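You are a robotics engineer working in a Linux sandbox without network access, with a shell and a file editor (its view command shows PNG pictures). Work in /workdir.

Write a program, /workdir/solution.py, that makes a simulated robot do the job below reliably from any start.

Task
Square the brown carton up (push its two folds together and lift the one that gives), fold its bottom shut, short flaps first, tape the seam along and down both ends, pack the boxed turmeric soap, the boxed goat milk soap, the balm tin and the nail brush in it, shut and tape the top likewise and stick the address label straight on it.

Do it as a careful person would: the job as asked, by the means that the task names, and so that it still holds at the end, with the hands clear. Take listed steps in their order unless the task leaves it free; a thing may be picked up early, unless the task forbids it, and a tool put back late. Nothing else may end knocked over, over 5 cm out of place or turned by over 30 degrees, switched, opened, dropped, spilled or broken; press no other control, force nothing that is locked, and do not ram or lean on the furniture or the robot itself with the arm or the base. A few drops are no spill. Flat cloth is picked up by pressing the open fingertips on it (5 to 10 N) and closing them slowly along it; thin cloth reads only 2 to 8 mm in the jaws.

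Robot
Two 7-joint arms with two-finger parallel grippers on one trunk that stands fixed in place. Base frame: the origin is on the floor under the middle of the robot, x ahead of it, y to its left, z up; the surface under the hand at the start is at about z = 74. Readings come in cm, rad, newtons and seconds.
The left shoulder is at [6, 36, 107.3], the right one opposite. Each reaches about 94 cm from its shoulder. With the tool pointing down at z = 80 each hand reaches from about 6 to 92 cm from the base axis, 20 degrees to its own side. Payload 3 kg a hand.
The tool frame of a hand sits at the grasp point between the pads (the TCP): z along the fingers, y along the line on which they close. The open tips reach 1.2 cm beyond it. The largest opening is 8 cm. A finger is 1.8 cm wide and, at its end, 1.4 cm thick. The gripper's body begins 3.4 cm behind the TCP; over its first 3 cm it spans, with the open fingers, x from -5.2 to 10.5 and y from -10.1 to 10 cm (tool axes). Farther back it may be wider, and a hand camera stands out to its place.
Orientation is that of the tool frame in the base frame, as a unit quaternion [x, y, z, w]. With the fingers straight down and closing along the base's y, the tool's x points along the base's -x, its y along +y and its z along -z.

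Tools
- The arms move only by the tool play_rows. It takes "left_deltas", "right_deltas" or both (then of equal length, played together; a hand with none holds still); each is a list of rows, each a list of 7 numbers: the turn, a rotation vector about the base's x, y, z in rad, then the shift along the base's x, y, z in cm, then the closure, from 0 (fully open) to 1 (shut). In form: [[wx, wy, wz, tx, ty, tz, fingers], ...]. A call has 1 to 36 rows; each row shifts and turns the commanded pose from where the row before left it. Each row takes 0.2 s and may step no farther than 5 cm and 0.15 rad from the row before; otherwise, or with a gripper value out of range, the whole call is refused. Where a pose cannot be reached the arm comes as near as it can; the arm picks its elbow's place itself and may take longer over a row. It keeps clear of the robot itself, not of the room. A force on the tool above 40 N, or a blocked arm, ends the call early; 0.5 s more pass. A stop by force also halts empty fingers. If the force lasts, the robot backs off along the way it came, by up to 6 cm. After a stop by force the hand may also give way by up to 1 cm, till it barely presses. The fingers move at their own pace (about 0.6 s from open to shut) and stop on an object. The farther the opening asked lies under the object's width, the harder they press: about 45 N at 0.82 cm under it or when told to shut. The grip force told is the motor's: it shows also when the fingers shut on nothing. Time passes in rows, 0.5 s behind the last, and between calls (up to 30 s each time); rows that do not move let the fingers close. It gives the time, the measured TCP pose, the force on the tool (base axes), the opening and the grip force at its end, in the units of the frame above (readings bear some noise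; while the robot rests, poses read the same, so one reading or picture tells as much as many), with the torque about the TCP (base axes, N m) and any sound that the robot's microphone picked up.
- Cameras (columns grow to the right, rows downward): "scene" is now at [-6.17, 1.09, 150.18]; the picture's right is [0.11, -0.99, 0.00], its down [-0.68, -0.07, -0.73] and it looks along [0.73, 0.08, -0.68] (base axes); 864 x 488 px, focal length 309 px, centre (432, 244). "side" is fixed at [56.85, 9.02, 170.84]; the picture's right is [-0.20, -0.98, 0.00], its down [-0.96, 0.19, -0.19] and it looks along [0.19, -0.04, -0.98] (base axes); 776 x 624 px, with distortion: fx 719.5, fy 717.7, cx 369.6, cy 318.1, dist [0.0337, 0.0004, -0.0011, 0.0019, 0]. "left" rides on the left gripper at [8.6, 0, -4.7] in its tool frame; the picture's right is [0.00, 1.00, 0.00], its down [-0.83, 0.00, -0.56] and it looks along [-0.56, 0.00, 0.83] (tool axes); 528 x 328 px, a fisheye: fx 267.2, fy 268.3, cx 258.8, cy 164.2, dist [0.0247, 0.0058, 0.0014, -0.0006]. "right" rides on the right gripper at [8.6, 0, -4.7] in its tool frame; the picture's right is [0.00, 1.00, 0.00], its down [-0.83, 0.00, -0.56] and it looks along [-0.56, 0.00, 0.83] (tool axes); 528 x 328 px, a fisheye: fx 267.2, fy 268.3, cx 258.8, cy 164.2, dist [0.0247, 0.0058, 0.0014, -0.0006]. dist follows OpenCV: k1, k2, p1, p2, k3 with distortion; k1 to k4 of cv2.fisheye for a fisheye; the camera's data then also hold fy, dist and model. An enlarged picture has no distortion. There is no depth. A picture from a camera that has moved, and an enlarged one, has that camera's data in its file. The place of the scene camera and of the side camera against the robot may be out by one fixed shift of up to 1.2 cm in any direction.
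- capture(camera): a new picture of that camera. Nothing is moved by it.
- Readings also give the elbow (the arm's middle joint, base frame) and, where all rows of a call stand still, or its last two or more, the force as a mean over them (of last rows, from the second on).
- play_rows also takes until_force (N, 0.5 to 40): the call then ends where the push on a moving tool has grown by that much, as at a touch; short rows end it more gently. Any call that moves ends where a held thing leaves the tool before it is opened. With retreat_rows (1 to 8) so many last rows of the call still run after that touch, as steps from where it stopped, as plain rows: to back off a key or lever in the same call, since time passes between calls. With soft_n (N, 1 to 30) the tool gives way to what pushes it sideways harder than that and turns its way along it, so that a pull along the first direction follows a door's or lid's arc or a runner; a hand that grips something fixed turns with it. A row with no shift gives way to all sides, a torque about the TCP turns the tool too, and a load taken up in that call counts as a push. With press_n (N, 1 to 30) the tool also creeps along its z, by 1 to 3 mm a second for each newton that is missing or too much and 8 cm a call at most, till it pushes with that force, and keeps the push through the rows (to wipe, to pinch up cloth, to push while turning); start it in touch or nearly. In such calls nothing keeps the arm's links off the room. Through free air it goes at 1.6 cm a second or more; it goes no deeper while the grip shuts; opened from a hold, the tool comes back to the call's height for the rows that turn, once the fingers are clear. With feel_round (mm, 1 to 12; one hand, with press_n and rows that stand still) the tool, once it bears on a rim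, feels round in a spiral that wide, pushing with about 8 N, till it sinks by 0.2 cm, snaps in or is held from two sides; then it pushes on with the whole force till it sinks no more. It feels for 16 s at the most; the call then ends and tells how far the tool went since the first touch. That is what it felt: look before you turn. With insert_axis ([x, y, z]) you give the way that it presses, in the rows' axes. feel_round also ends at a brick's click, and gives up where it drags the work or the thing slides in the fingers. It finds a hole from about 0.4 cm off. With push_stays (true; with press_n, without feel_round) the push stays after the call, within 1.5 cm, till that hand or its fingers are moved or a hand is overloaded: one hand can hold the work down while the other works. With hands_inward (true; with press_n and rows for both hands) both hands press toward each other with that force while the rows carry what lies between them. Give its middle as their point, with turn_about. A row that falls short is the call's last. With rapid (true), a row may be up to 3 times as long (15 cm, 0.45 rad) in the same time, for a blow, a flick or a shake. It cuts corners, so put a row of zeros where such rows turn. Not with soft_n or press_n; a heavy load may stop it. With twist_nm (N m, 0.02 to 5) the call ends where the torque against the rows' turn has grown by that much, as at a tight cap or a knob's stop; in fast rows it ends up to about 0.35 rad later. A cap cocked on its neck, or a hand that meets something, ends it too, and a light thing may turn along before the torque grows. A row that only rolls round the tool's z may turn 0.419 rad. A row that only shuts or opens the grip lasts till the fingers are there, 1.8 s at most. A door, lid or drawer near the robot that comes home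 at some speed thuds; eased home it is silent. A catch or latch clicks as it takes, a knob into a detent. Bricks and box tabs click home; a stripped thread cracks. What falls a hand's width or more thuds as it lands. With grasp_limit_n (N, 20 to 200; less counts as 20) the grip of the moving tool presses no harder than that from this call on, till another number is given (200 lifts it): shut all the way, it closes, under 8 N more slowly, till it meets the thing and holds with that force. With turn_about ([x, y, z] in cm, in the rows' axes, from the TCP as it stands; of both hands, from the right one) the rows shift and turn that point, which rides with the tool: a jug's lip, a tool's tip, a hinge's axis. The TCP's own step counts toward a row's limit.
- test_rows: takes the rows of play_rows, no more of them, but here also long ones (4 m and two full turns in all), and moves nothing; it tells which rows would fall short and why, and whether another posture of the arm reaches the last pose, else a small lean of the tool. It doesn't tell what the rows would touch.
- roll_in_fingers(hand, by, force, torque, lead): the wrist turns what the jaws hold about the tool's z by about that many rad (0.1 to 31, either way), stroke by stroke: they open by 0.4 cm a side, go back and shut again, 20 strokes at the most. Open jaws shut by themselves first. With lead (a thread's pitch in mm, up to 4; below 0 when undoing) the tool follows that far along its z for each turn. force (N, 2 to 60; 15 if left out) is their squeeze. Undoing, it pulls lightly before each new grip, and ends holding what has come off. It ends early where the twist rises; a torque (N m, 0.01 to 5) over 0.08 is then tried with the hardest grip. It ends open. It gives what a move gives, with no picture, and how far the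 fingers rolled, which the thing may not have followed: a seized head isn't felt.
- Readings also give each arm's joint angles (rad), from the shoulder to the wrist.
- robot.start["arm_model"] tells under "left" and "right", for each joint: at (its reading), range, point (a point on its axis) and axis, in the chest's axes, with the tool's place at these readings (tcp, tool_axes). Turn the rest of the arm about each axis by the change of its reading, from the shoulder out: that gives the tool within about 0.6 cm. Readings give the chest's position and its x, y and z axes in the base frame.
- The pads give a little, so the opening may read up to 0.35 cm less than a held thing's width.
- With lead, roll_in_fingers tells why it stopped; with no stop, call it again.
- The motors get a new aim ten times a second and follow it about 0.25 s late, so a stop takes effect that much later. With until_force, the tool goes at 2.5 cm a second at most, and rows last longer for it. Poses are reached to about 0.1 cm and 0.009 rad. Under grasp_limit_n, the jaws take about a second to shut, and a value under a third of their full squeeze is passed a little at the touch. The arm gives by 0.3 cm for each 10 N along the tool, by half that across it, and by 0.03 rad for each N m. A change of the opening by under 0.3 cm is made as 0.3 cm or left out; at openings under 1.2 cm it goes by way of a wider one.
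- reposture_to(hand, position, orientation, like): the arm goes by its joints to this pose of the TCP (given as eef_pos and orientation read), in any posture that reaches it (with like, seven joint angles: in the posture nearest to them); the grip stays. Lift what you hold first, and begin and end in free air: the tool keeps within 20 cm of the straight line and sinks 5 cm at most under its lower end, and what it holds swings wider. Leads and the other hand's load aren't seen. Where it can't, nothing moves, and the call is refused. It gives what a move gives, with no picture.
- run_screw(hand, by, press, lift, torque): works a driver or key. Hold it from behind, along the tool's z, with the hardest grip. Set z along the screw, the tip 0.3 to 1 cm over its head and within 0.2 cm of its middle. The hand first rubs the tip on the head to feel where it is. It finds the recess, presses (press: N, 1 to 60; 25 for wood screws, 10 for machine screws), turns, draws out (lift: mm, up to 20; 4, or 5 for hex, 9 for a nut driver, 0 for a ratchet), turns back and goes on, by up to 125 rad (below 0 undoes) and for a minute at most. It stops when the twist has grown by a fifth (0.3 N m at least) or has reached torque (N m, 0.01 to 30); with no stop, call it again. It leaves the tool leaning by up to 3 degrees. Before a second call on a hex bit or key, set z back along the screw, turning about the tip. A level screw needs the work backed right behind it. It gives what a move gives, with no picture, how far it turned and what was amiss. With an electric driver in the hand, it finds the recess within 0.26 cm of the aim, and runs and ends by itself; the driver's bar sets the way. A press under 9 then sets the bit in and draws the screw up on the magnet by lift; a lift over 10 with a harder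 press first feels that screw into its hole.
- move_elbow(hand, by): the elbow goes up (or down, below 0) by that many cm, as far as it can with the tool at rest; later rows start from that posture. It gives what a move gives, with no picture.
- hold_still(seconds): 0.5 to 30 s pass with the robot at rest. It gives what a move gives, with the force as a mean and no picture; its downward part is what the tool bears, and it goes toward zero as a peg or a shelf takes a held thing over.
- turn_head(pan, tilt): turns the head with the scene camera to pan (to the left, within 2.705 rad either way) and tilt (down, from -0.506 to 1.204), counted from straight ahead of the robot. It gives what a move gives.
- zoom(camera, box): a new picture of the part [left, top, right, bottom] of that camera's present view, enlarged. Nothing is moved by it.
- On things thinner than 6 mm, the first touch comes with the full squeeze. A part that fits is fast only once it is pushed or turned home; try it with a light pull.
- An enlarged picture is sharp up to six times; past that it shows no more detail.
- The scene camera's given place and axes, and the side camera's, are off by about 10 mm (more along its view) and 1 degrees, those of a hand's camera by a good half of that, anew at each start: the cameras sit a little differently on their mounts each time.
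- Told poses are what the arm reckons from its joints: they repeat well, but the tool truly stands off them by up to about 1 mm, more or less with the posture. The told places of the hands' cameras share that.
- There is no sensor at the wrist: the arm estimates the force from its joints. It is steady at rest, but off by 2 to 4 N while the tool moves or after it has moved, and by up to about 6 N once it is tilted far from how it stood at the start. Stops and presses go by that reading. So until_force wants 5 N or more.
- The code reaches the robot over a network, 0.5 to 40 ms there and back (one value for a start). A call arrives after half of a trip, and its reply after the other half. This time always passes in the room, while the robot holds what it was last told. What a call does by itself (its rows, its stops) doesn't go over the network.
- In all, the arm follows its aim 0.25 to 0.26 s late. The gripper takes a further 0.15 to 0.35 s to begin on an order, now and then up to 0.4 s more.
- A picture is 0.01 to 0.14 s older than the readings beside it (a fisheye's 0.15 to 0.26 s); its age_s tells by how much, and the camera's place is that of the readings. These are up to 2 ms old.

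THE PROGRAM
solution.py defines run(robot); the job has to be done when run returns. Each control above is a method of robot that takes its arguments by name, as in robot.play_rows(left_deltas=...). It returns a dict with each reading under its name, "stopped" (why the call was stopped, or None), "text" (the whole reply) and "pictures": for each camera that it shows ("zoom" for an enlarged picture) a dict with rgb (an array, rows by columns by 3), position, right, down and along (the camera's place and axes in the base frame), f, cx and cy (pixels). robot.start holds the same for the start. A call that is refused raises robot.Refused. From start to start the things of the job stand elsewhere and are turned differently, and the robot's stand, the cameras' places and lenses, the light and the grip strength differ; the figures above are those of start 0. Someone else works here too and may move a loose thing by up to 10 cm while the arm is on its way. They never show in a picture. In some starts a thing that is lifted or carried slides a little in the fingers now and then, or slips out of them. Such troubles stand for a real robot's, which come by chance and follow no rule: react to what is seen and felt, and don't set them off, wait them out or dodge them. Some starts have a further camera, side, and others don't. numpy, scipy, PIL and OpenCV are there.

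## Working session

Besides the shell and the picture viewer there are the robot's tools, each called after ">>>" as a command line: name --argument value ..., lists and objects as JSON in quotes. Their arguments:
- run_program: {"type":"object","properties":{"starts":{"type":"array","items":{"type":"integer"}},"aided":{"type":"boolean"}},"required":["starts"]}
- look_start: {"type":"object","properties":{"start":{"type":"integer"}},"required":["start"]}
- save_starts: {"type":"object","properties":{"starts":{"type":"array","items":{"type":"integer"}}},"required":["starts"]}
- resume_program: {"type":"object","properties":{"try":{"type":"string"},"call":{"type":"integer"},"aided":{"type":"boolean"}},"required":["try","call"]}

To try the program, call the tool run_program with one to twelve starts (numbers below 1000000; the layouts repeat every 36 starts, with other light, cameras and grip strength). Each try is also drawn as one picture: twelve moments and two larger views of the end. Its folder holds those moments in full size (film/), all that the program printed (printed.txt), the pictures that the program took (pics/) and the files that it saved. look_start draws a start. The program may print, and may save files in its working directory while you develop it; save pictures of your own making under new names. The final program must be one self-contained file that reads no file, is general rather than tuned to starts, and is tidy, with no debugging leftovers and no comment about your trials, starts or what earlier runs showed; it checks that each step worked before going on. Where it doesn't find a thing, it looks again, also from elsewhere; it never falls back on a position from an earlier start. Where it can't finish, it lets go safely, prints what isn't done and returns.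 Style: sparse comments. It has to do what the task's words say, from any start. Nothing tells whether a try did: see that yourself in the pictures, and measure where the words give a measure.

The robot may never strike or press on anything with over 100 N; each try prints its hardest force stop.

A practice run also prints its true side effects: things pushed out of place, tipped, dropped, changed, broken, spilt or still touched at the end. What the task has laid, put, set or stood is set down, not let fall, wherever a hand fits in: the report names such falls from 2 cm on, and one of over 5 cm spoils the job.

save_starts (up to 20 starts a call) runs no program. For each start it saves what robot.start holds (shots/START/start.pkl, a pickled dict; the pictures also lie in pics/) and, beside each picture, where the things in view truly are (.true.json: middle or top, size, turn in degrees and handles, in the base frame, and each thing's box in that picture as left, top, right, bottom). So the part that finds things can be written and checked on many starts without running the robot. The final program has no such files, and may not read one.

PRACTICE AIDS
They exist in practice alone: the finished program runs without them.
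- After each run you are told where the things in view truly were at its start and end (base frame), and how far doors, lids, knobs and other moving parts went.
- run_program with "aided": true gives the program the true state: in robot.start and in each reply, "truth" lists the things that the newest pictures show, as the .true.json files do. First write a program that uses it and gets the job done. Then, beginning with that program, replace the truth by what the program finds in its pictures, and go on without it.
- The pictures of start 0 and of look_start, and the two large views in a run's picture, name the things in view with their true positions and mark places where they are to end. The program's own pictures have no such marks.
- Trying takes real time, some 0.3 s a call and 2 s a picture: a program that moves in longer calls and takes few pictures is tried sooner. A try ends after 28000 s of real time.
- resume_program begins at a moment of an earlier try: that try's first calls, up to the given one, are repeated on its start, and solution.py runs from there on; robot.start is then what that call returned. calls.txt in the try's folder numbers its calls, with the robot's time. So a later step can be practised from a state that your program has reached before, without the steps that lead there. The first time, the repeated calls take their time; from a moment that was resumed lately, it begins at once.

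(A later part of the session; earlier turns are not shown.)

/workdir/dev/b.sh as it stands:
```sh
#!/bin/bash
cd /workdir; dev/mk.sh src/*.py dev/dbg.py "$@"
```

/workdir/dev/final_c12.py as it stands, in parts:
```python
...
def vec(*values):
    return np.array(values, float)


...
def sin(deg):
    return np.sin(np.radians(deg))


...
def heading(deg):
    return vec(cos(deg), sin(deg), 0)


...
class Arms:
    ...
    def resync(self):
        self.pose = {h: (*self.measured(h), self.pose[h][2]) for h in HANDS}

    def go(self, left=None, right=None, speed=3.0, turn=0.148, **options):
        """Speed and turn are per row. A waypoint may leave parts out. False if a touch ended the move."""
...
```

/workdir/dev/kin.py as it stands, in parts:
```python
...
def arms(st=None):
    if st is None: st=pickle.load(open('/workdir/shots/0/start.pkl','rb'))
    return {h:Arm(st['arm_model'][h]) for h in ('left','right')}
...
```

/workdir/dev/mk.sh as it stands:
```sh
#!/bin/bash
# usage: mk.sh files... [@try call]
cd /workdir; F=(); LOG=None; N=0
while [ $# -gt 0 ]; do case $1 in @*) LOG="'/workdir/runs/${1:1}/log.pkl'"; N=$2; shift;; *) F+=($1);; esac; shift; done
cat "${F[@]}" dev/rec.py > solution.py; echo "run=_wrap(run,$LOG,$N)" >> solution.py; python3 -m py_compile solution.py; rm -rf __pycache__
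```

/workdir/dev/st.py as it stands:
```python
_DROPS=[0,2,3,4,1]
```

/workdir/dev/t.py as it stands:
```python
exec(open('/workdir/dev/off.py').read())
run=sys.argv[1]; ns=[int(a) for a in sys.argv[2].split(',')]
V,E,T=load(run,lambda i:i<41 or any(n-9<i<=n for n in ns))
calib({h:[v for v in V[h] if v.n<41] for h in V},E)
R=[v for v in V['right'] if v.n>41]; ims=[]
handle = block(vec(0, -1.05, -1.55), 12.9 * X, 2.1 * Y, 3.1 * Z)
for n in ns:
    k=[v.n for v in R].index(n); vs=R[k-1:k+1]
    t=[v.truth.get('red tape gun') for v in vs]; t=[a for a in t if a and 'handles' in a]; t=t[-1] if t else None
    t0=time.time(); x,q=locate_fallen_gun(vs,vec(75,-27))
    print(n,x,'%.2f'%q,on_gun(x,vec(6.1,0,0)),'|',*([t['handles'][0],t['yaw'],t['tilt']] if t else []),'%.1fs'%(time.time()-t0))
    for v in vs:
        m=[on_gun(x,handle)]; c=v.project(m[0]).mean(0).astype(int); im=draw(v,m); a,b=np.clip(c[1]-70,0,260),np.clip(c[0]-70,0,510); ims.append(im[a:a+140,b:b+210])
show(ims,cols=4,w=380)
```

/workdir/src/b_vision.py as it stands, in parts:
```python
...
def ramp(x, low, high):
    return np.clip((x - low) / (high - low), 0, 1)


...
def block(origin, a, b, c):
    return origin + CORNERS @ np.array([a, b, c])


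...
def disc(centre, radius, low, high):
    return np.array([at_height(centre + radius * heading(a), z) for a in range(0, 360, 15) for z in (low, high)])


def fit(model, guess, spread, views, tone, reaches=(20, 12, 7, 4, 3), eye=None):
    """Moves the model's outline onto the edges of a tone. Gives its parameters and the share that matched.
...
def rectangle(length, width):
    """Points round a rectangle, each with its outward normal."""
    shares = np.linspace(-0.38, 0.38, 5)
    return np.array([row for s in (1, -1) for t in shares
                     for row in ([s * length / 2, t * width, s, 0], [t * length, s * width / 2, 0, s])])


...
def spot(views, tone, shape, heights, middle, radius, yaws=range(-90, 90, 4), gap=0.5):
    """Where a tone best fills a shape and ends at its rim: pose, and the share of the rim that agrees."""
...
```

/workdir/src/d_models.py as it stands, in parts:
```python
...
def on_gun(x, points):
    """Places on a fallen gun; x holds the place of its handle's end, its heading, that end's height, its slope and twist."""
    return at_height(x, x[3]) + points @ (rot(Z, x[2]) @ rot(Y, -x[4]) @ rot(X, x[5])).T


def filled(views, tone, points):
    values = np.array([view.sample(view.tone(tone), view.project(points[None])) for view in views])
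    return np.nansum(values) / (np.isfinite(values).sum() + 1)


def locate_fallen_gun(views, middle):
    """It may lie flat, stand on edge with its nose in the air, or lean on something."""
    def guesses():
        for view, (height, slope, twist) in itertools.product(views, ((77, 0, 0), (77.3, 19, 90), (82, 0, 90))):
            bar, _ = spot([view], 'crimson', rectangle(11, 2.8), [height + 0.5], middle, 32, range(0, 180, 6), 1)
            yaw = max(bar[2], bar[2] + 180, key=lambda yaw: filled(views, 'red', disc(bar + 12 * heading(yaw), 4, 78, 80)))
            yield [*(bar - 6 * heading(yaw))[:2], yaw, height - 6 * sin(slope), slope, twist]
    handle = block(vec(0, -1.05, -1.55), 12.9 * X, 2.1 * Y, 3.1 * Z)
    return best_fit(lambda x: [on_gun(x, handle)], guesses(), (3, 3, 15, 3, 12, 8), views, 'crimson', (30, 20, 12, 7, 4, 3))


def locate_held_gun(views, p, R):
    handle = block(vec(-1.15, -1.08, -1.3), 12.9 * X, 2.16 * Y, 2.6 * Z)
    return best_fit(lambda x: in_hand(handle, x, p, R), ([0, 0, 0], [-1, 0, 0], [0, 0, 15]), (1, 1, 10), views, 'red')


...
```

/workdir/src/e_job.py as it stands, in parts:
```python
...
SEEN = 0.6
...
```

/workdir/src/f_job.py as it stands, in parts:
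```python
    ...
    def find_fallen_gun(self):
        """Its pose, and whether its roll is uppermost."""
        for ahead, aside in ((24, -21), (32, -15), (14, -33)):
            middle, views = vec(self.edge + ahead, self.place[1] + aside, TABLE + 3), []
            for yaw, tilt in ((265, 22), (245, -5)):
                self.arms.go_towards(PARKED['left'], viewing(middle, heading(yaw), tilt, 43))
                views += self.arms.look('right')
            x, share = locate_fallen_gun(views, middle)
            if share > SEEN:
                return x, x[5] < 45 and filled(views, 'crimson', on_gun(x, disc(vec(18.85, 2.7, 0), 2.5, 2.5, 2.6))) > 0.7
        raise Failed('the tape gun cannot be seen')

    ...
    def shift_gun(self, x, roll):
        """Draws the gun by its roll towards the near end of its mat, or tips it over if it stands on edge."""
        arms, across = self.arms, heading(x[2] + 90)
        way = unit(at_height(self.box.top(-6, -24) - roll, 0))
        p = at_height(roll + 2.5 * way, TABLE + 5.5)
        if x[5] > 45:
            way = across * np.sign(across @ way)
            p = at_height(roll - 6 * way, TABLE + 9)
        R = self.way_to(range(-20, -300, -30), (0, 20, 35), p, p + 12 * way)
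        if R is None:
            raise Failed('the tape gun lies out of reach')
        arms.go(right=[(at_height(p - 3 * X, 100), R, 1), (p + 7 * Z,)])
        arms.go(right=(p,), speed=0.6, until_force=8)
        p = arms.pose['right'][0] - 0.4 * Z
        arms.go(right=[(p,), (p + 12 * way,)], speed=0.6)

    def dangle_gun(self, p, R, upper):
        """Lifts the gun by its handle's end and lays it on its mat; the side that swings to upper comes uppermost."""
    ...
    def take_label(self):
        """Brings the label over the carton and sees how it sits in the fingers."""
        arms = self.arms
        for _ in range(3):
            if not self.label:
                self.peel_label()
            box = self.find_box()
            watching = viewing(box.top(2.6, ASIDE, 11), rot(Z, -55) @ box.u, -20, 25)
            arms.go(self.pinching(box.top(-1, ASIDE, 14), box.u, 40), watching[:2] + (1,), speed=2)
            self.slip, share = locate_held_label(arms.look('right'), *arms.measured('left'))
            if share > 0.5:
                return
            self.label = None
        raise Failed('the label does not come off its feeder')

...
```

View /workdir/dev/s.png

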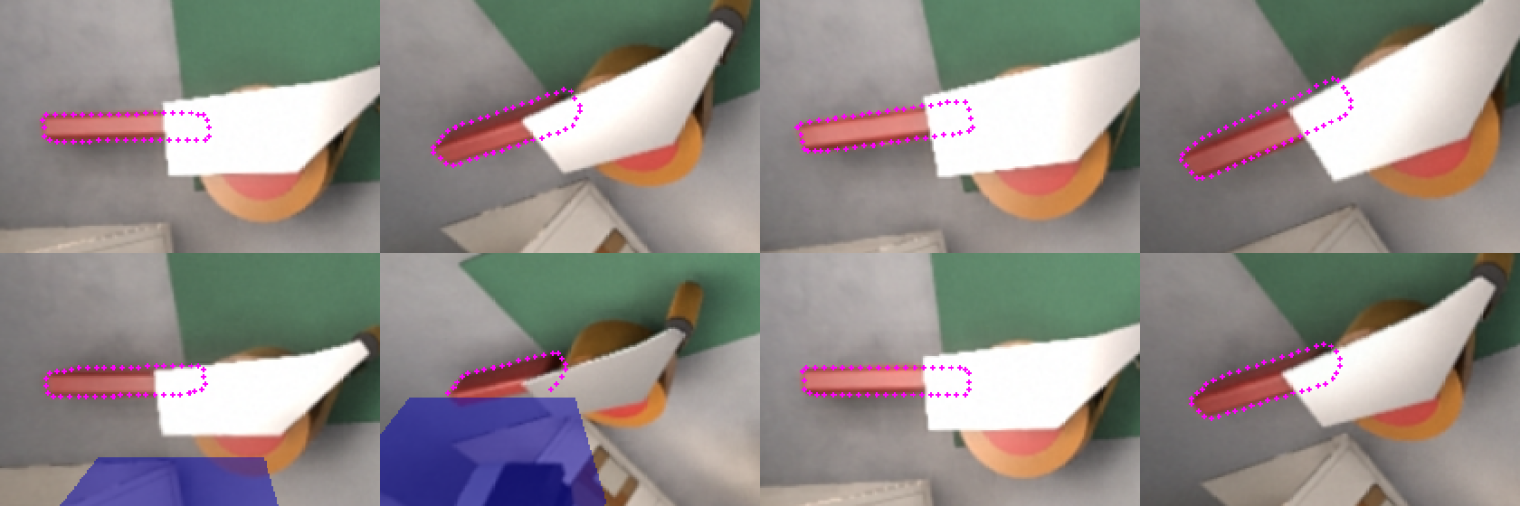

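```bash
cd /workdir; python3 - <<'E'
p='src/d_models.py'; s=open(p).read()
a=s.index('def locate_fallen_gun('); b=s.index('def locate_held_gun(')
s=s[:a]+'''def locate_fallen_gun(views, middle):
    """It may lie flat, stand on edge with its nose in the air, or lean on something."""
    handle, head = block(vec(0, -1.05, -1.55), 12.9 * X, 2.1 * Y, 3.1 * Z), disc(18.85 * X, 4.5, -2, 2)
    results = []
    for view, (height, slope, twist) in itertools.product(views, ((77, 0, 0), (77.3, 19, 90), (82, 0, 90))):
        bar, _ = spot([view], 'crimson', rectangle(11, 2.8), [height + 0.5], middle, 32, range(0, 180, 6), 1)
        for yaw in bar[2], bar[2] + 180:
            guess = [*(bar - 6 * heading(yaw))[:2], yaw, height - 6 * sin(slope), slope, twist]
            x, share = fit(lambda x: [on_gun(x, handle)], guess, (3, 3, 15, 3, 12, 8), views, 'crimson', (30, 20, 12, 7, 4, 3))
            results.append((x, share * ramp(filled(views, 'red', on_gun(x, head)), 0.04, 0.12)))
    return max(results, key=lambda result: result[1])


'''+s[b:]
open(p,'w').write(s)
p='src/f_job.py'; s=open(p).read()
s=s.replace('''            if share > SEEN:
                return x, x[5]''','''            if share > 0.5:
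                return x, x[5]''')
s=s.replace('''        arms.go(right=(p,), speed=0.6, until_force=8)
        p = arms.pose['right'][0] - 0.4 * Z
        arms.go(right=[(p,), (p + 12 * way,)], speed=0.6)
''','''        arms.go(right=(p,), speed=0.6, until_force=8)
        p = arms.pose['right'][0]
        arms.go(right=[(p,)] * 8 + [(p + 12 * way,)], speed=0.6, **({} if x[5] > 45 else {'press_n': 12}))
        arms.resync()
''')
open(p,'w').write(s)
E
sed -i "s/^    for v in vs:/    print('   head %.2f'%filled(vs,'red',on_gun(x,disc(18.85*X,4.5,-2,2))),'core %.2f'%filled(vs,'crimson',on_gun(x,disc(vec(18.85,2.7,0),2.5,2.5,2.6))))\n    for v in vs:/" dev/t.py
python3 dev/t.py 101_start151 168,181,188,196,209,229;  python3 dev/t.py 099_start151 169,188,213,329; python3 dev/t.py 100_start151 168,175; dev/b.sh dev/st.py dev/drop.py @101_start151 172
```

```text
168 [104.38 -33.04 158.98  75.26  20.62  90.8 ] 0.84 [ 99.05 -30.99  77.41] | [99.4, -31.2, 77.2] 161.0 90 0.4s
   head 0.38 core 0.00
181 [ 86.1  -37.58  -2.46  80.83  -5.78  90.2 ] 0.03 [ 92.16 -37.84  80.22] | [96.7, -37.1, 76.3] 176.0 174 0.5s
   head 0.05 core 0.00
188 [ 89.73 -36.85  -2.95  75.8    0.58   1.31] 0.00 [ 95.82 -37.17  75.86] | [96.7, -37.1, 76.3] 176.0 174 0.5s
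   head 0.03 core 0.00
196 [ 89.2  -37.42  -0.84  77.74  -5.98   5.3 ] 0.17 [ 95.27 -37.51  77.1 ] | [96.7, -37.1, 76.3] 176.0 174 0.4s
   head 0.06 core 0.00
209 [ 86.21 -37.5   -3.96  80.55  -4.68  89.62] 0.04 [ 92.28 -37.92  80.05] | [96.7, -37.3, 76.3] 175.0 174 0.5s
   head 0.05 core 0.00
229 [104.04 -36.67 176.65  74.12  23.42  89.94] 0.03 [ 98.45 -36.35  76.55] | [96.7, -36.7, 76.3] 178.0 174 0.5s
   head 0.05 core 0.02
169 [ 85.25 -22.78 165.87  74.8   23.06  91.34] 0.90 [ 79.8  -21.41  77.19] | [79.8, -21.5, 77.2] 166.0 90 0.5s
   head 0.33 core 0.00
188 [ 50.01 -37.76 335.56  77.28  -0.02   1.91] 0.87 [ 55.56 -40.28  77.28] | [55.3, -40.2, 77.4] -24.0 0 0.5s
   head 0.40 core 0.99
213 [ 52.83 -39.7   -0.34  77.4   -0.83   1.91] 0.95 [ 58.93 -39.73  77.32] | [58.5, -39.7, 77.4] 0.0 0 0.5s
   head 0.37 core 0.99
329 [102.82 -41.13 130.25  75.17  20.15  93.75] 0.85 [ 99.12 -36.76  77.27] | [99.1, -37.1, 77.2] 133.0 90 0.5s
   head 0.37 core 0.00
168 [107.31 -32.89 161.15  82.3    0.03  87.41] 0.85 [101.54 -30.92  82.3 ] | [102.2, -31.0, 81.8] 162.0 90 0.5s
   head 0.37 core 0.00
175 [107.98 -32.77 162.49  81.55   2.77  89.28] 0.83 [102.17 -30.94  81.85] | [102.2, -31.0, 81.8] 162.0 90 0.5s
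   head 0.30 core 0.00
```

>>> resume_program --try "101_start151" --call 172 --aided true

```text
start 151: the program ran to its end; ended at 381 s after 84 calls; force stops 0; side effects: none; picture: runs/102_start151/film.png
truly, at the start (base frame, cm): brown carton middle [68.8, -0.1, 74.2], turned -81.0 degrees; boxed turmeric soap middle [62.3, 24.5, 75.8], turned -90.0 degrees; brown carton inside top [64.7, -0.7, 81.8], turned -81.0 degrees; boxed goat milk soap middle [62.9, 36.5, 75.8], turned -86.0 degrees; balm tin middle [72.2, 23.5, 75.8], turned -93.0 degrees; nail brush middle [73.3, 35.5, 75.9], turned -99.0 degrees; address label middle [84.9, 23.3, 81.5], turned -97.0 degrees; brown carton left bottom flap middle [60.2, 2.2, 74.8], turned to 0.0 degrees (shut 90.0, open 0.0); brown carton front bottom flap middle [60.3, -1.4, 74.2], turned to 0.0 degrees (shut 90.0, open 0.0); brown carton back bottom flap middle [62.6, -16.2, 75.1], turned to 0.0 degrees (shut 90.0, open 0.0); brown carton left wall middle [68.3, 3.4, 74.8], turned to 2.0 degrees (shut 90.0, open 0.0); goods mat middle [67.8, 30.2, 74.2], turned -93.0 degrees; brown carton back wall middle [71.1, -14.9, 75.1], turned to 178.0 degrees (shut 90.0, open 0.0); brown carton left top flap middle [76.5, 4.7, 74.8], turned to 0.0 degrees (shut 90.0, open 0.0); brown carton front top flap middle [77.4, 1.2, 74.2], turned to 0.0 degrees (shut 90.0, open 0.0); brown carton back top flap middle [79.7, -13.6, 75.1], turned to 0.0 degrees (shut 90.0, open 0.0)
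truly, at the end (base frame, cm): brown carton middle [68.5, 3.2, 86.4], turned 163.0 degrees; boxed turmeric soap middle [62.3, 24.5, 75.8], turned -90.0 degrees; brown carton inside top [66.3, -4.2, 90.6], turned 163.0 degrees; boxed goat milk soap middle [62.9, 36.5, 75.8], turned -86.0 degrees; balm tin middle [72.2, 23.5, 75.8], turned -93.0 degrees; nail brush middle [73.3, 35.5, 75.9], turned -99.0 degrees; address label middle [84.9, 23.3, 81.5], turned -97.0 degrees; goods mat middle [67.8, 30.2, 74.2], turned -93.0 degrees; brown carton front bottom flap middle [67.7, 0.3, 93.6], turned to 51.4 degrees (shut 90.0, open 0.0); brown carton right bottom flap middle [59.2, -2.1, 90.7], turned to 92.5 degrees (shut 90.0, open 0.0); tape mat middle [74.9, -39.7, 74.2], turned -92.0 degrees; brown carton right wall middle [55.5, -1.0, 86.4], turned to 89.3 degrees (shut 90.0, open 0.0)
truly, parts that move: brown carton left bottom flap turns from 90 (shut) to 0 (open) degrees: 0 at the start, 0 to 93.5 on the way, 93.5 at the end; brown carton front bottom flap turns from 90 (shut) to 0 (open) degrees: 0 at the start, 0 to 51.4 on the way, 51.4 at the end; brown carton back bottom flap turns from 90 (shut) to 0 (open) degrees: 0 at the start, 0 to 50.5 on the way, 50.5 at the end; brown carton left wall turns from 90 (shut) to 0 (open) degrees: 2 at the start, 2 to 89.3 on the way, 89.3 at the end; brown carton back wall turns from 90 (shut) to 0 (open) degrees: 178 at the start, 90.7 to 178 on the way, 90.7 at the end; brown carton left top flap turns from 90 (shut) to 0 (open) degrees: 0 at the start, 0 to 0 on the way, 0 at the end; brown carton front top flap turns from 90 (shut) to 0 (open) degrees: 0 at the start, 0 to 0.9 on the way, 0.9 at the end; brown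 carton back top flap turns from 90 (shut) to 0 (open) degrees: 0 at the start, 0 to 0.9 on the way, 0.9 at the end
!! replay args differ at call 171 play_rows
```

```bash
cd /workdir && wc -l src/*.py && ls dev | head -80 && cat dev/b.sh dev/final.sh dev/drop.py dev/t.py
```

```text
   95 src/a_base.py
  217 src/b_vision.py
  135 src/c_robot.py
  224 src/d_models.py
  417 src/e_job.py
  451 src/f_job.py
 1539 total
b.sh
cam.py
cmd2.py
cmdpose.py
com.py
dbg.py
dr.sh
drift.py
drop.py
e.py
e2.py
e3.py
e4.py
e5.py
e_i.py
e_sq.py
elb.py
ends.py
film.py
final.sh
final_c12.py
g.sh
gpath.py
grasps.py
i.py
k2.py
kin.py
lean.py
lf.txt
lib0.py
mk.sh
moved.py
off.py
once.py
op2.py
opens.py
p1.py
rec.py
rip.py
room.py
s.png
s2.png
sag.py
sag2.py
sheet.py
src_c10
src_c11
src_c12
src_c9
st.py
stop.py
stop2.py
sum.sh
summ.py
summ.txt
t.py
t2.py
t3.py
tr.py
turned.py
unf.py
v.py
#!/bin/bash
cd /workdir; dev/mk.sh src/*.py dev/dbg.py "$@"
#!/bin/bash
cd /workdir; cat src/*.py > solution.py; python3 -m py_compile solution.py && echo built; rm -rf __pycache__
def _tg():
    t=_T.get('red tape gun')
    if not t or 'handles' not in t: return None
    C,H=np.array(t['centre']),np.array(t['handles'][0]); return f"H{H} C-H{C-H} yaw {t['yaw']} tilt {t['tilt']}"
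_ff=Job.find_fallen_gun
def _ff2(self):
    x,up=_ff(self); dbg('FALLEN',x,up,'H',on_gun(x,vec(6.1,0,0)),'| TRUE',_tg()); return x,up
Job.find_fallen_gun=_ff2
def _drops(self):
    arms=self.arms
    for kind in _DROPS:
        self.slip=np.zeros(3); self.take_gun(); low=TABLE+5-self.box.top()[2]
        path=[self.gun_at(15,low,55,-17),self.gun_at(15,low,90,-13.5),self.gun_at(15,(low-4.3)/2,96,-7),self.gun_at(15,-4.3,102)]
        if kind<4: arms.go(right=path[:kind+1],speed=2)
        elif kind==4: arms.go(right=[(vec(64,-36,88),sideways(tilted(-X))),self.gun_at(-11,-2,55,-14)],speed=2.5)
        try: arms.release('right',0.5)
        except Failed as e: dbg('rel',e)
        self.lost['right']=self.taken.pop('right'); arms.rise(TABLE+32,'right')
        dbg('DROPPED',kind)
        for k in range(3):
            try: self.recover_gun(); break
            except Failed as e: dbg('FAIL',e); self.let_go()
        else: break
        dbg('RECOVERED',kind)
    raise _End
class _End(BaseException): pass
_drops.__name__='tape'; Job.tape=_drops
_run=run
def run(robot):
    try: _run(robot)
    except _End: pass
_lf=locate_fallen_gun
def locate_fallen_gun(v,m):
    x,q=_lf(v,m); dbg('LF',x,'%.2f'%q); return x,q
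exec(open('/workdir/dev/off.py').read())
run=sys.argv[1]; ns=[int(a) for a in sys.argv[2].split(',')]
V,E,T=load(run,lambda i:i<41 or any(n-9<i<=n for n in ns))
calib({h:[v for v in V[h] if v.n<41] for h in V},E)
R=[v for v in V['right'] if v.n>41]; ims=[]
handle = block(vec(0, -1.05, -1.55), 12.9 * X, 2.1 * Y, 3.1 * Z)
for n in ns:
    k=[v.n for v in R].index(n); vs=R[k-1:k+1]
    t=[v.truth.get('red tape gun') for v in vs]; t=[a for a in t if a and 'handles' in a]; t=t[-1] if t else None
    t0=time.time(); x,q=locate_fallen_gun(vs,vec(75,-27))
    print(n,x,'%.2f'%q,on_gun(x,vec(6.1,0,0)),'|',*([t['handles'][0],t['yaw'],t['tilt']] if t else []),'%.1fs'%(time.time()-t0))
    print('   head %.2f'%filled(vs,'red',on_gun(x,disc(18.85*X,4.5,-2,2))),'core %.2f'%filled(vs,'crimson',on_gun(x,disc(vec(18.85,2.7,0),2.5,2.5,2.6))))
    for v in vs:
        m=[on_gun(x,handle)]; c=v.project(m[0]).mean(0).astype(int); im=draw(v,m); a,b=np.clip(c[1]-70,0,260),np.clip(c[0]-70,0,510); ims.append(im[a:a+140,b:b+210])
show(ims,cols=4,w=380)
```

```bash
cd /workdir && grep -n "^def \|^class \|    def " src/*.py
```

```text
src/a_base.py:19:class Failed(Exception):
src/a_base.py:23:class OutOfReach(Failed):
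src/a_base.py:27:class Slipped(Failed):
src/a_base.py:31:def vec(*values):
src/a_base.py:35:def unit(v):
src/a_base.py:39:def sin(deg):
src/a_base.py:43:def cos(deg):
src/a_base.py:47:def heading(deg):
src/a_base.py:51:def rot(axis, deg):
src/a_base.py:55:def at_height(p, z):
src/a_base.py:59:def wrap(deg, period=360):
src/a_base.py:63:def frame(z, x):
src/a_base.py:70:def tilted(d, tilt=0):
src/a_base.py:75:def viewing(target, d, tilt, distance):
src/a_base.py:81:def clasping(middle, yaw, half, pitch=0, slope=9):
src/a_base.py:92:def both(poses):
src/b_vision.py:8:def ramp(x, low, high):
src/b_vision.py:23:class Eye:
src/b_vision.py:26:    def __init__(self, shot):
src/b_vision.py:39:class View:
src/b_vision.py:42:    def __init__(self, eye, shot, opening):
src/b_vision.py:55:    def fingers(opening):
src/b_vision.py:64:    def tone(self, name):
src/b_vision.py:69:    def project(self, points):
src/b_vision.py:75:    def sample(self, image, pixels):
src/b_vision.py:81:    def mask(self, solids):
src/b_vision.py:87:    def outline(self, solids):
src/b_vision.py:109:    def edge_offsets(self, tone, pixels, normals, reach):
src/b_vision.py:125:def block(origin, a, b, c):
src/b_vision.py:129:def slab(pose, length, width, low, high):
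src/b_vision.py:134:def disc(centre, radius, low, high):
src/b_vision.py:138:def fit(model, guess, spread, views, tone, reaches=(20, 12, 7, 4, 3), eye=None):
src/b_vision.py:147:    def corners(x):
src/b_vision.py:152:    def misfit(x):
src/b_vision.py:180:def plan_view(views, tone, heights, middle, radius, cell):
src/b_vision.py:188:def rectangle(length, width):
src/b_vision.py:195:def circle(radius):
src/b_vision.py:199:def spot(views, tone, shape, heights, middle, radius, yaws=range(-90, 90, 4), gap=0.5):
src/c_robot.py:3:def attitude(h, R):
src/c_robot.py:12:def axes(h, attitude):
src/c_robot.py:16:class Arms:
src/c_robot.py:19:    def __init__(self, robot):
src/c_robot.py:25:    def measured(self, h):
src/c_robot.py:28:    def opening(self, h):
src/c_robot.py:31:    def force(self, h):
src/c_robot.py:34:    def torque(self, h):
src/c_robot.py:37:    def resync(self):
src/c_robot.py:40:    def go(self, left=None, right=None, speed=3.0, turn=0.148, **options):
src/c_robot.py:70:    def play(self, steps, options):
src/c_robot.py:93:    def go_towards(self, *paths, **options):
src/c_robot.py:97:    def rise(self, z, *hands):
src/c_robot.py:102:    def reposture(self, h, p, R, like):
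src/c_robot.py:107:    def raise_elbow(self):
src/c_robot.py:111:    def grip(self, h, closure, **options):
src/c_robot.py:114:    def release(self, h, closure):
src/c_robot.py:117:    def holds(self, h, width):
src/c_robot.py:120:    def wait(self, seconds):
src/c_robot.py:123:    def look(self, *hands):
src/d_models.py:12:def carton_solids(middle, a, b, c, angle, *ends):
src/d_models.py:28:def lying_solids(x):
src/d_models.py:35:def standing_solids(x, height):
src/d_models.py:41:def gun_solids(x):
src/d_models.py:47:def in_hand(corners, slip, p, R):
src/d_models.py:52:def sideways(R, lean=40):
src/d_models.py:57:def allowing_for(slip, p, R):
src/d_models.py:73:def best_fit(model, guesses, spread, views, tone, reaches=(20, 12, 7, 4, 3)):
src/d_models.py:83:def locate_lying(views, middle, angles):
src/d_models.py:85:    def guesses():
src/d_models.py:96:def locate_standing(views, guesses, height):
src/d_models.py:97:    def best(guesses):
src/d_models.py:110:def locate_gun(views, middle, radius):
src/d_models.py:118:def on_gun(x, points):
src/d_models.py:123:def filled(views, tone, points):
src/d_models.py:128:def locate_fallen_gun(views, middle):
src/d_models.py:141:def locate_held_gun(views, p, R):
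src/d_models.py:146:def locate_good(name, views, middle, radius):
src/d_models.py:155:def locate_label(views, middle, radius, height=FEEDER):
src/d_models.py:161:def locate_held_label(views, p, R):
src/d_models.py:168:def tape_contrast(views, box, along, down):
src/d_models.py:181:def taped(*places):
src/d_models.py:185:def table_edge(views):
src/d_models.py:198:class Carton:
src/d_models.py:201:    def __init__(self, x, height):
src/d_models.py:206:    def top(self, along=0, across=0, up=0):
src/d_models.py:210:def hand_points(p, R, closure):
src/d_models.py:218:def clearance(points, obstacles):
src/e_job.py:14:class Job:
src/e_job.py:15:    def __init__(self, robot):
src/e_job.py:21:    def attempt(self, step):
src/e_job.py:37:    def let_go(self):
src/e_job.py:55:    def search(self, what, stations, locate):
src/e_job.py:65:    def search_with(self, h, what, middle, yaw, locate):
src/e_job.py:70:    def find_lying(self, *angles):
src/e_job.py:77:    def find_box(self, expected=(None,) * 4):
src/e_job.py:91:    def view_end(self, *angles):
src/e_job.py:98:    def survey(self):
src/e_job.py:102:            def locate(seen):
src/e_job.py:124:    def slide_to_edge(self):
src/e_job.py:130:        def tips(pose, up):
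src/e_job.py:148:    def open_folds(self):
src/e_job.py:155:            def left(push, up=0):
src/e_job.py:159:            def right(push, up=0, lean=8):
src/e_job.py:163:            def arc(angle, push=0):
src/e_job.py:180:    def square(self):
src/e_job.py:190:            def pinch(angle, back=0, aside=0, closure=1):
src/e_job.py:213:    def stand_up(self):
src/e_job.py:227:            def carry(place, share):
src/e_job.py:248:    def centre_box(self):
src/e_job.py:258:            def beside(carton, half, up=0, slope=9):
src/e_job.py:275:    def over_short_flaps(self, inward, up):
src/e_job.py:285:    def outside_long_flaps(self, angle, reach, slope=38, gap=1.35):
src/e_job.py:295:    def circle_round(self, *poses):
src/e_job.py:301:    def draw_in(self, side):
src/e_job.py:305:        def on_edge(angle, reach=7.25):
src/e_job.py:316:    def crease_short_flaps(self):
src/e_job.py:329:    def fold_short_flaps(self):
src/e_job.py:340:    def fold_long_flaps(self):
src/e_job.py:361:    def spread_flaps(self):
src/e_job.py:371:        def inside(angle, reach, gap):
src/e_job.py:386:    def roll_over(self):
src/e_job.py:410:    def turn_over(self):
src/f_job.py:4:    def lift(self, h, pose, width, squeeze, way_up):
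src/f_job.py:22:    def put_back(self, h):
src/f_job.py:38:    def find_fallen_gun(self):
src/f_job.py:50:    def way_to(self, headings, tilts, *places):
src/f_job.py:58:    def shift_gun(self, x, roll):
src/f_job.py:75:    def dangle_gun(self, p, R, upper):
src/f_job.py:91:    def recover_gun(self):
src/f_job.py:108:    def take_gun(self):
src/f_job.py:122:    def fetch_gun(self):
src/f_job.py:139:    def gun_at(self, along, up, slope, across=0):
src/f_job.py:145:    def meet_wall(self, side, start, up, slope):
src/f_job.py:155:    def tape_wall(self, side, start, heights, slope):
src/f_job.py:166:    def roll(self, path, up, idle):
src/f_job.py:175:    def lay_strip(self):
src/f_job.py:179:        def astride(up):
src/f_job.py:183:        def aside(along, across, up):
src/f_job.py:218:    def tape(self):
src/f_job.py:241:    def find_good(self, name):
src/f_job.py:243:        def locate(*where):
src/f_job.py:249:    def round_about(self, name):
src/f_job.py:255:    def grasp(self, name, x, tilt):
src/f_job.py:260:        def option(yaw, lean):
src/f_job.py:270:    def drag_clear(self, name, x, tilt):
src/f_job.py:275:        def worth(shift):
src/f_job.py:287:    def take_good(self, name, tilt):
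src/f_job.py:303:    def stow(self, name, across, base, tilt):
src/f_job.py:326:    def pack(self):
src/f_job.py:346:    def find_label(self):
src/f_job.py:351:    def pinching(tip, ahead, slope, closure=1):
src/f_job.py:356:    def peel_label(self):
src/f_job.py:361:        def peeling(ahead, up, closure=1):
src/f_job.py:372:    def take_label(self):
src/f_job.py:387:    def pressing(self, along, up, lean=0, across=ASIDE):
src/f_job.py:392:    def lay_label(self):
src/f_job.py:396:        def laying(along, up, slope):
src/f_job.py:410:    def stick_label(self):
src/f_job.py:421:    def check_label(self):
src/f_job.py:428:def run(robot):
```

```bash
cd /workdir && sed -n 1,240p src/f_job.py
```

```text
    # ---- picking things up

    def lift(self, h, pose, width, squeeze, way_up):
        """Grips the thing under the hand and raises it a little; lets go again if it doesn't come along."""
        arms, (p, R, closure) = self.arms, pose
        if arms.go(**{h: [(p + 4 * Z, R), (p,)]}, speed=1, until_force=12):
            self.taken[h] = self.lost.get(h, pose)
            arms.grip(h, 1, grasp_limit_n=squeeze)
            if arms.holds(h, width):
                with contextlib.suppress(Slipped):
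                    arms.go(**{h: way_up}, speed=0.6, turn=0.06)
                if arms.holds(h, width):
                    self.lost.pop(h, None)
                    return True
                if arms.opening(h) > 0.5:
                    arms.go(**{h: [*way_up[::-1], (p, R)]}, speed=0.6, until_force=8)
            arms.release(h, closure)
            del self.taken[h]
        return False

    def put_back(self, h):
        """Sets the taken thing down where it belongs; if it has slipped out, that place is kept in mind."""
        arms, (p, R, closure) = self.arms, self.taken[h]
        if arms.opening(h) > 0.5:
            above = at_height(p, np.clip(arms.pose[h][0][2], p[2] + 10, 99))
            arms.go(**{h: [(above, R if h == 'left' else sideways(R)), (p + 10 * Z,)]}, speed=2.5)
            arms.go(**{h: (p + 2 * Z, R)}, speed=0.8)
            arms.go(**{h: (p + 0.05 * Z,)}, speed=0.5, until_force=10)
        else:
            self.lost[h] = self.taken[h]
        arms.release(h, closure)
        del self.taken[h]
        arms.rise(TABLE + 22, h)

    # ---- taping

    def find_fallen_gun(self):
        """Its pose, and whether its roll is uppermost."""
        for ahead, aside in ((24, -21), (32, -15), (14, -33)):
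            middle, views = vec(self.edge + ahead, self.place[1] + aside, TABLE + 3), []
            for yaw, tilt in ((265, 22), (245, -5)):
                self.arms.go_towards(PARKED['left'], viewing(middle, heading(yaw), tilt, 43))
                views += self.arms.look('right')
            x, share = locate_fallen_gun(views, middle)
            if share > 0.5:
                return x, x[5] < 45 and filled(views, 'crimson', on_gun(x, disc(vec(18.85, 2.7, 0), 2.5, 2.5, 2.6))) > 0.7
        raise Failed('the tape gun cannot be seen')

    def way_to(self, headings, tilts, *places):
        """Axes with which the right hand reaches these places clear of the carton, or None."""
        carton = [(self.box.x, 24, 17, self.box.height + 13)]
        for R in (tilted(heading(yaw), tilt) for tilt in tilts for yaw in headings):
            if 0 < attitude('right', R)[3] < 5.1 and all(
                    np.linalg.norm(p - 21 * R[:, 2] - SHOULDER) < 78.6 and clearance(hand_points(p, R, 0), carton) > 1 for p in places):
                return R

    def shift_gun(self, x, roll):
        """Draws the gun by its roll towards the near end of its mat, or tips it over if it stands on edge."""
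        arms, across = self.arms, heading(x[2] + 90)
        way = unit(at_height(self.box.top(-6, -24) - roll, 0))
        p = at_height(roll + 2.5 * way, TABLE + 5.5)
        if x[5] > 45:
            way = across * np.sign(across @ way)
            p = at_height(roll - 6 * way, TABLE + 9)
        R = self.way_to(range(-20, -300, -30), (0, 20, 35), p, p + 12 * way)
        if R is None:
            raise Failed('the tape gun lies out of reach')
        arms.go(right=[(at_height(p - 3 * X, 100), R, 1), (p + 7 * Z,)])
        arms.go(right=(p,), speed=0.6, until_force=8)
        p = arms.pose['right'][0]
        arms.go(right=[(p,)] * 8 + [(p + 12 * way,)], speed=0.6, **({} if x[5] > 45 else {'press_n': 12}))
        arms.resync()

    def dangle_gun(self, p, R, upper):
        """Lifts the gun by its handle's end and lays it on its mat; the side that swings to upper comes uppermost."""
        arms, nose = self.arms, at_height(self.mats['right'], MAT) + 8 * X
        arms.go(right=[(at_height(p - 3 * X, 100), R, 0), (p + 5 * Z,)])
        arms.go(right=(p,), speed=1)
        arms.grip('right', 1, grasp_limit_n=20)
        if 1.7 < arms.opening('right') < 4.2:
            on_edge, d = arms.opening('right') > 2.9, X * np.sign(R[:, 0] @ upper)
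            arms.go(right=[(p + 6 * Z,), ((p + nose) / 2 + 25 * Z,), (nose + 34 * Z, tilted(unit(R[:, 0] * (X + Y))))], speed=1.5)
            arms.go(right=(None, rot(Y, -20) @ tilted(d)), turn=0.1)
            path = [(nose + 29 * (Z * cos(a) - X * sin(a)) + 2.9 * sin(a) * Z, rot(Y, a / 4.5 - 20) @ tilted(d)) for a in range(10, 91, 10)]
            if on_edge:
                path[-1] = path[-1][0] + 3 * Z, sideways(tilted(d), 45)
            arms.go(right=[(nose + 31 * Z - X,), *path], speed=1.2)
        arms.release('right', 0)

    def recover_gun(self):
        """Gets a gun that has slipped out back onto its mat, the roll uppermost."""
        for _ in range(8):
            x, roll_up = self.find_fallen_gun()
            side = 1 if roll_up else -1
            end, roll = on_gun(x, np.array([(2.5, 0, 0), (18.85, 2.7 * side, 0)]))
            if roll_up and abs(wrap(x[2])) < 45 and np.linalg.norm((roll - self.mats['right'])[:2]) < 12:
                return
            end[2] = max(end[2] + 0.3, TABLE + 2.3)
            R = self.way_to((x[2] + 180, x[2]), (0, 18), end)
            if R is None:
                self.shift_gun(x, roll)
            else:
                self.dangle_gun(end, R, side * heading(x[2]))
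            self.arms.rise(100, 'right')
        raise Failed('the tape gun cannot be brought back to its mat')

    def take_gun(self):
        arms = self.arms
        for _ in range(5):
            gun = self.search_with('right', 'tape gun', at_height(self.mats['right'], 77), 170, locate_gun)
            arms.go(right=(at_height(gun, 84.4), tilted(-heading(gun[2])), 0.2))
            seen, share = fit(gun_solids, gun, (1, 1, 5), arms.look('right'), 'red', FINE)
            if share > 0.5 and np.linalg.norm(seen[:2] - gun[:2]) < 1:
                p, R = at_height(seen, 77.4), tilted(-heading(seen[2]))
                way_up = [(p + up * Z, sideways(R, lean)) for up, lean in ((0.4, 0), (1.8, 20), (2.9, 40), (8, 40))]
                if self.lift('right', (p, R, 0.2), HANDLE, 200, way_up):
                    return
            arms.rise(TABLE + 18, 'right')
        raise Failed('the tape gun cannot be taken')

    def fetch_gun(self):
        """Carries the gun low to the carton's side, sets it upright and sees how it sits in the fingers."""
        arms = self.arms
        for _ in range(4):
            self.slip = np.zeros(3)
            self.take_gun()
            low = TABLE + 5 - self.box.top()[2]
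            arms.go(right=[self.gun_at(15, low, 55, -17), self.gun_at(15, low, 90, -13.5)], speed=2)
            self.find_box()
            p, R = arms.measured('right')
            arms.go_towards(viewing(p + 4 * Z, unit(self.box.v - self.box.u), -40, 26))
            self.slip, share = locate_held_gun(arms.look('left'), p, R)
            if arms.holds('right', HANDLE) and share > 0.5 and (np.abs(self.slip) < (1.2, 0.8, 9)).all():
                return
            self.put_back('right')
        raise Failed('the tape gun does not stay in the fingers')

    def gun_at(self, along, up, slope, across=0):
        """The right hand's pose with the gun's roller there and its handle raised by slope."""
        box = self.box
        nose, face = box.u * cos(slope) - Z * sin(slope), box.u * sin(slope) + Z * cos(slope)
        return allowing_for(self.slip, box.top(along, across, up) - 17.6 * nose + 3.45 * face, frame(box.v, -nose))

    def meet_wall(self, side, start, up, slope):
        """Feels with the roller for the far (1) or near (-1) wall; gives where it bears on it."""
        arms, twists = self.arms, []
        for along in np.arange(start, start - 2.6, -0.25):
            arms.go(right=self.gun_at(side * along, up, slope), speed=0.3)
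            twists.append(side * (0.05 * arms.force('right') @ self.box.u - arms.torque('right') @ self.box.v))
            if twists[-1] - min(twists) > 0.48:
                return side * along
        raise Failed('the tape gun does not meet the wall')

    def tape_wall(self, side, start, heights, slope):
        """Presses the tape on at one height after the other, harder till more is heard to come off the roll."""
        arms = self.arms
        arms.heard.clear()
        wall = self.meet_wall(side, start, heights[0], slope)
        for count, up in enumerate(heights, 1):
            for depth in (0.45, 0.85, 1.25):
                if arms.heard['rip'] < count:
                    arms.go(right=[self.gun_at(wall + side * gap, up, slope) for gap in (0.1, -depth)], speed=0.5)
        return wall - 0.4 * side

    def roll(self, path, up, idle):
        """Rolls along the seam and keeps the push near 10 N; gives the height that it has come to."""
        for along, slope in path:
            self.arms.go(right=self.gun_at(along, up, slope), speed=0.7)
            if not HANDLE - 0.45 < self.arms.opening('right') < HANDLE + 0.12:
                raise Failed('the tape gun catches on the carton')
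            up += np.clip(0.02 * (self.arms.force('right')[2] - idle - 10), -0.2, 0.3)
        return up

    def lay_strip(self):
        """Rolls up the far wall, along the seam and down the near wall, while the left hand holds the flaps."""
        arms, box, gun = self.arms, self.box, self.gun_at

        def astride(up):
            R = rot(box.v, -35) @ tilted(-box.u)
            return box.top(-3, 0, up) - R @ vec(0.9, 0, TIP), R, 0

        def aside(along, across, up):
            R = frame(-box.v * cos(55) - Z * sin(55), box.v * sin(55) - Z * cos(55))
            return box.top(along, across, up) - R @ vec(0.9, 0, TIP), R, 0.5

        arms.go(astride(8))
        arms.go(astride(-1.2), speed=0.6)
        arms.go(right=gun(15, -4.3, 102), speed=1.5)
        idle, snug = arms.force('right')[2], arms.opening('right')
        far = self.tape_wall(1, 13.7, (-4.3, -2.8, -1.1), 102)
        # Jaws that were pried apart have let the gun slide down a little.
        sag = np.clip(10 * (arms.opening('right') - snug), 0, 1.2)
        corner = ((0.5, -0.2, 102), (0.5, 0.8, 98), (-0.5, 1.3, 92), (-1.5, 1.3, 86))
        arms.go(right=[gun(far + ahead, up + sag, slope) for ahead, up, slope in corner], speed=0.4)
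        for up in np.arange(1 + sag, -0.2, -0.15):
            arms.go(right=gun(far - 1.5, up, 86), speed=0.3)
            if arms.force('right')[2] - idle > 6:
                break
        up = self.roll(((9, 86), (7.8, 86), (6.5, 86)), up, idle)
        arms.go(astride(2), speed=0.7)
        arms.go([(astride(4)[0] + 6 * box.v - box.u,), aside(-2, 11, 4), aside(0, 5.8, 1.5)])
        arms.go(aside(0, 5.8, -0.8), speed=0.5)
        up = self.roll(((5.5, 86), (2, 82), (-2, 76), (-6, 68), (-9.5, 61)), up, idle) - 0.75
        corner = ((-10.8, 0.8, 62), (-11.9, 1, 58), (-12.8, 0.3, 45), (-13.3, -1, 28))
        arms.go(right=[gun(along, up + height, slope) for along, height, slope in corner], speed=0.6, turn=0.08)
        near = self.tape_wall(-1, 13, (-1, -2.3, -4.2), 28)
        arms.heard.clear()
        for slope in (42, 47, 51, 54, 57, 60):
            arms.go(right=gun(near, -4.2, slope), speed=0.5, turn=0.06)
            if 'snap' in arms.heard:
                break
        arms.go(right=gun(-16, -4.2, slope), speed=0.6)
        p, R = gun(-16, -2, slope)
        arms.go([aside(0, 7, 3), aside(-3, 16, 10)], (p - 14 * box.v + 5 * box.u, R), speed=2)
        arms.go(right=(vec(64, -36, 88), sideways(tilted(-X))), speed=2.5)

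    def tape(self):
        arms = self.arms
        if not self.strip_laid:
            self.fetch_gun()
            self.lay_strip()
            self.strip_laid = True
            self.put_back('right')
        box = self.box
        arms.go_towards(viewing(box.top(-11, 0, -3), -box.u, -25, 24), viewing(box.top(11.3, 0, -3), rot(Z, -50) @ box.u, -12, 19))
        near, far = arms.look(*HANDS)
        self.circle_round()
        box.short_flaps[:] = 90
        box = self.find_box((None, None, 90, 90))
        self.strip_laid = False
        down = np.linspace(1, 3.6, 7)
        if min(box.long_flaps) < 65 or not taped([near, far, *self.views], box, np.arange(-10, 11), 0):
            raise Failed('the seam is not taped shut')
        if not (taped([near], box, -11.3, down) and taped([far], box, 11.3, down)):
            raise Failed('the tape does not reach down both ends')
        box.long_flaps[:] = 90

    # ---- packing
```

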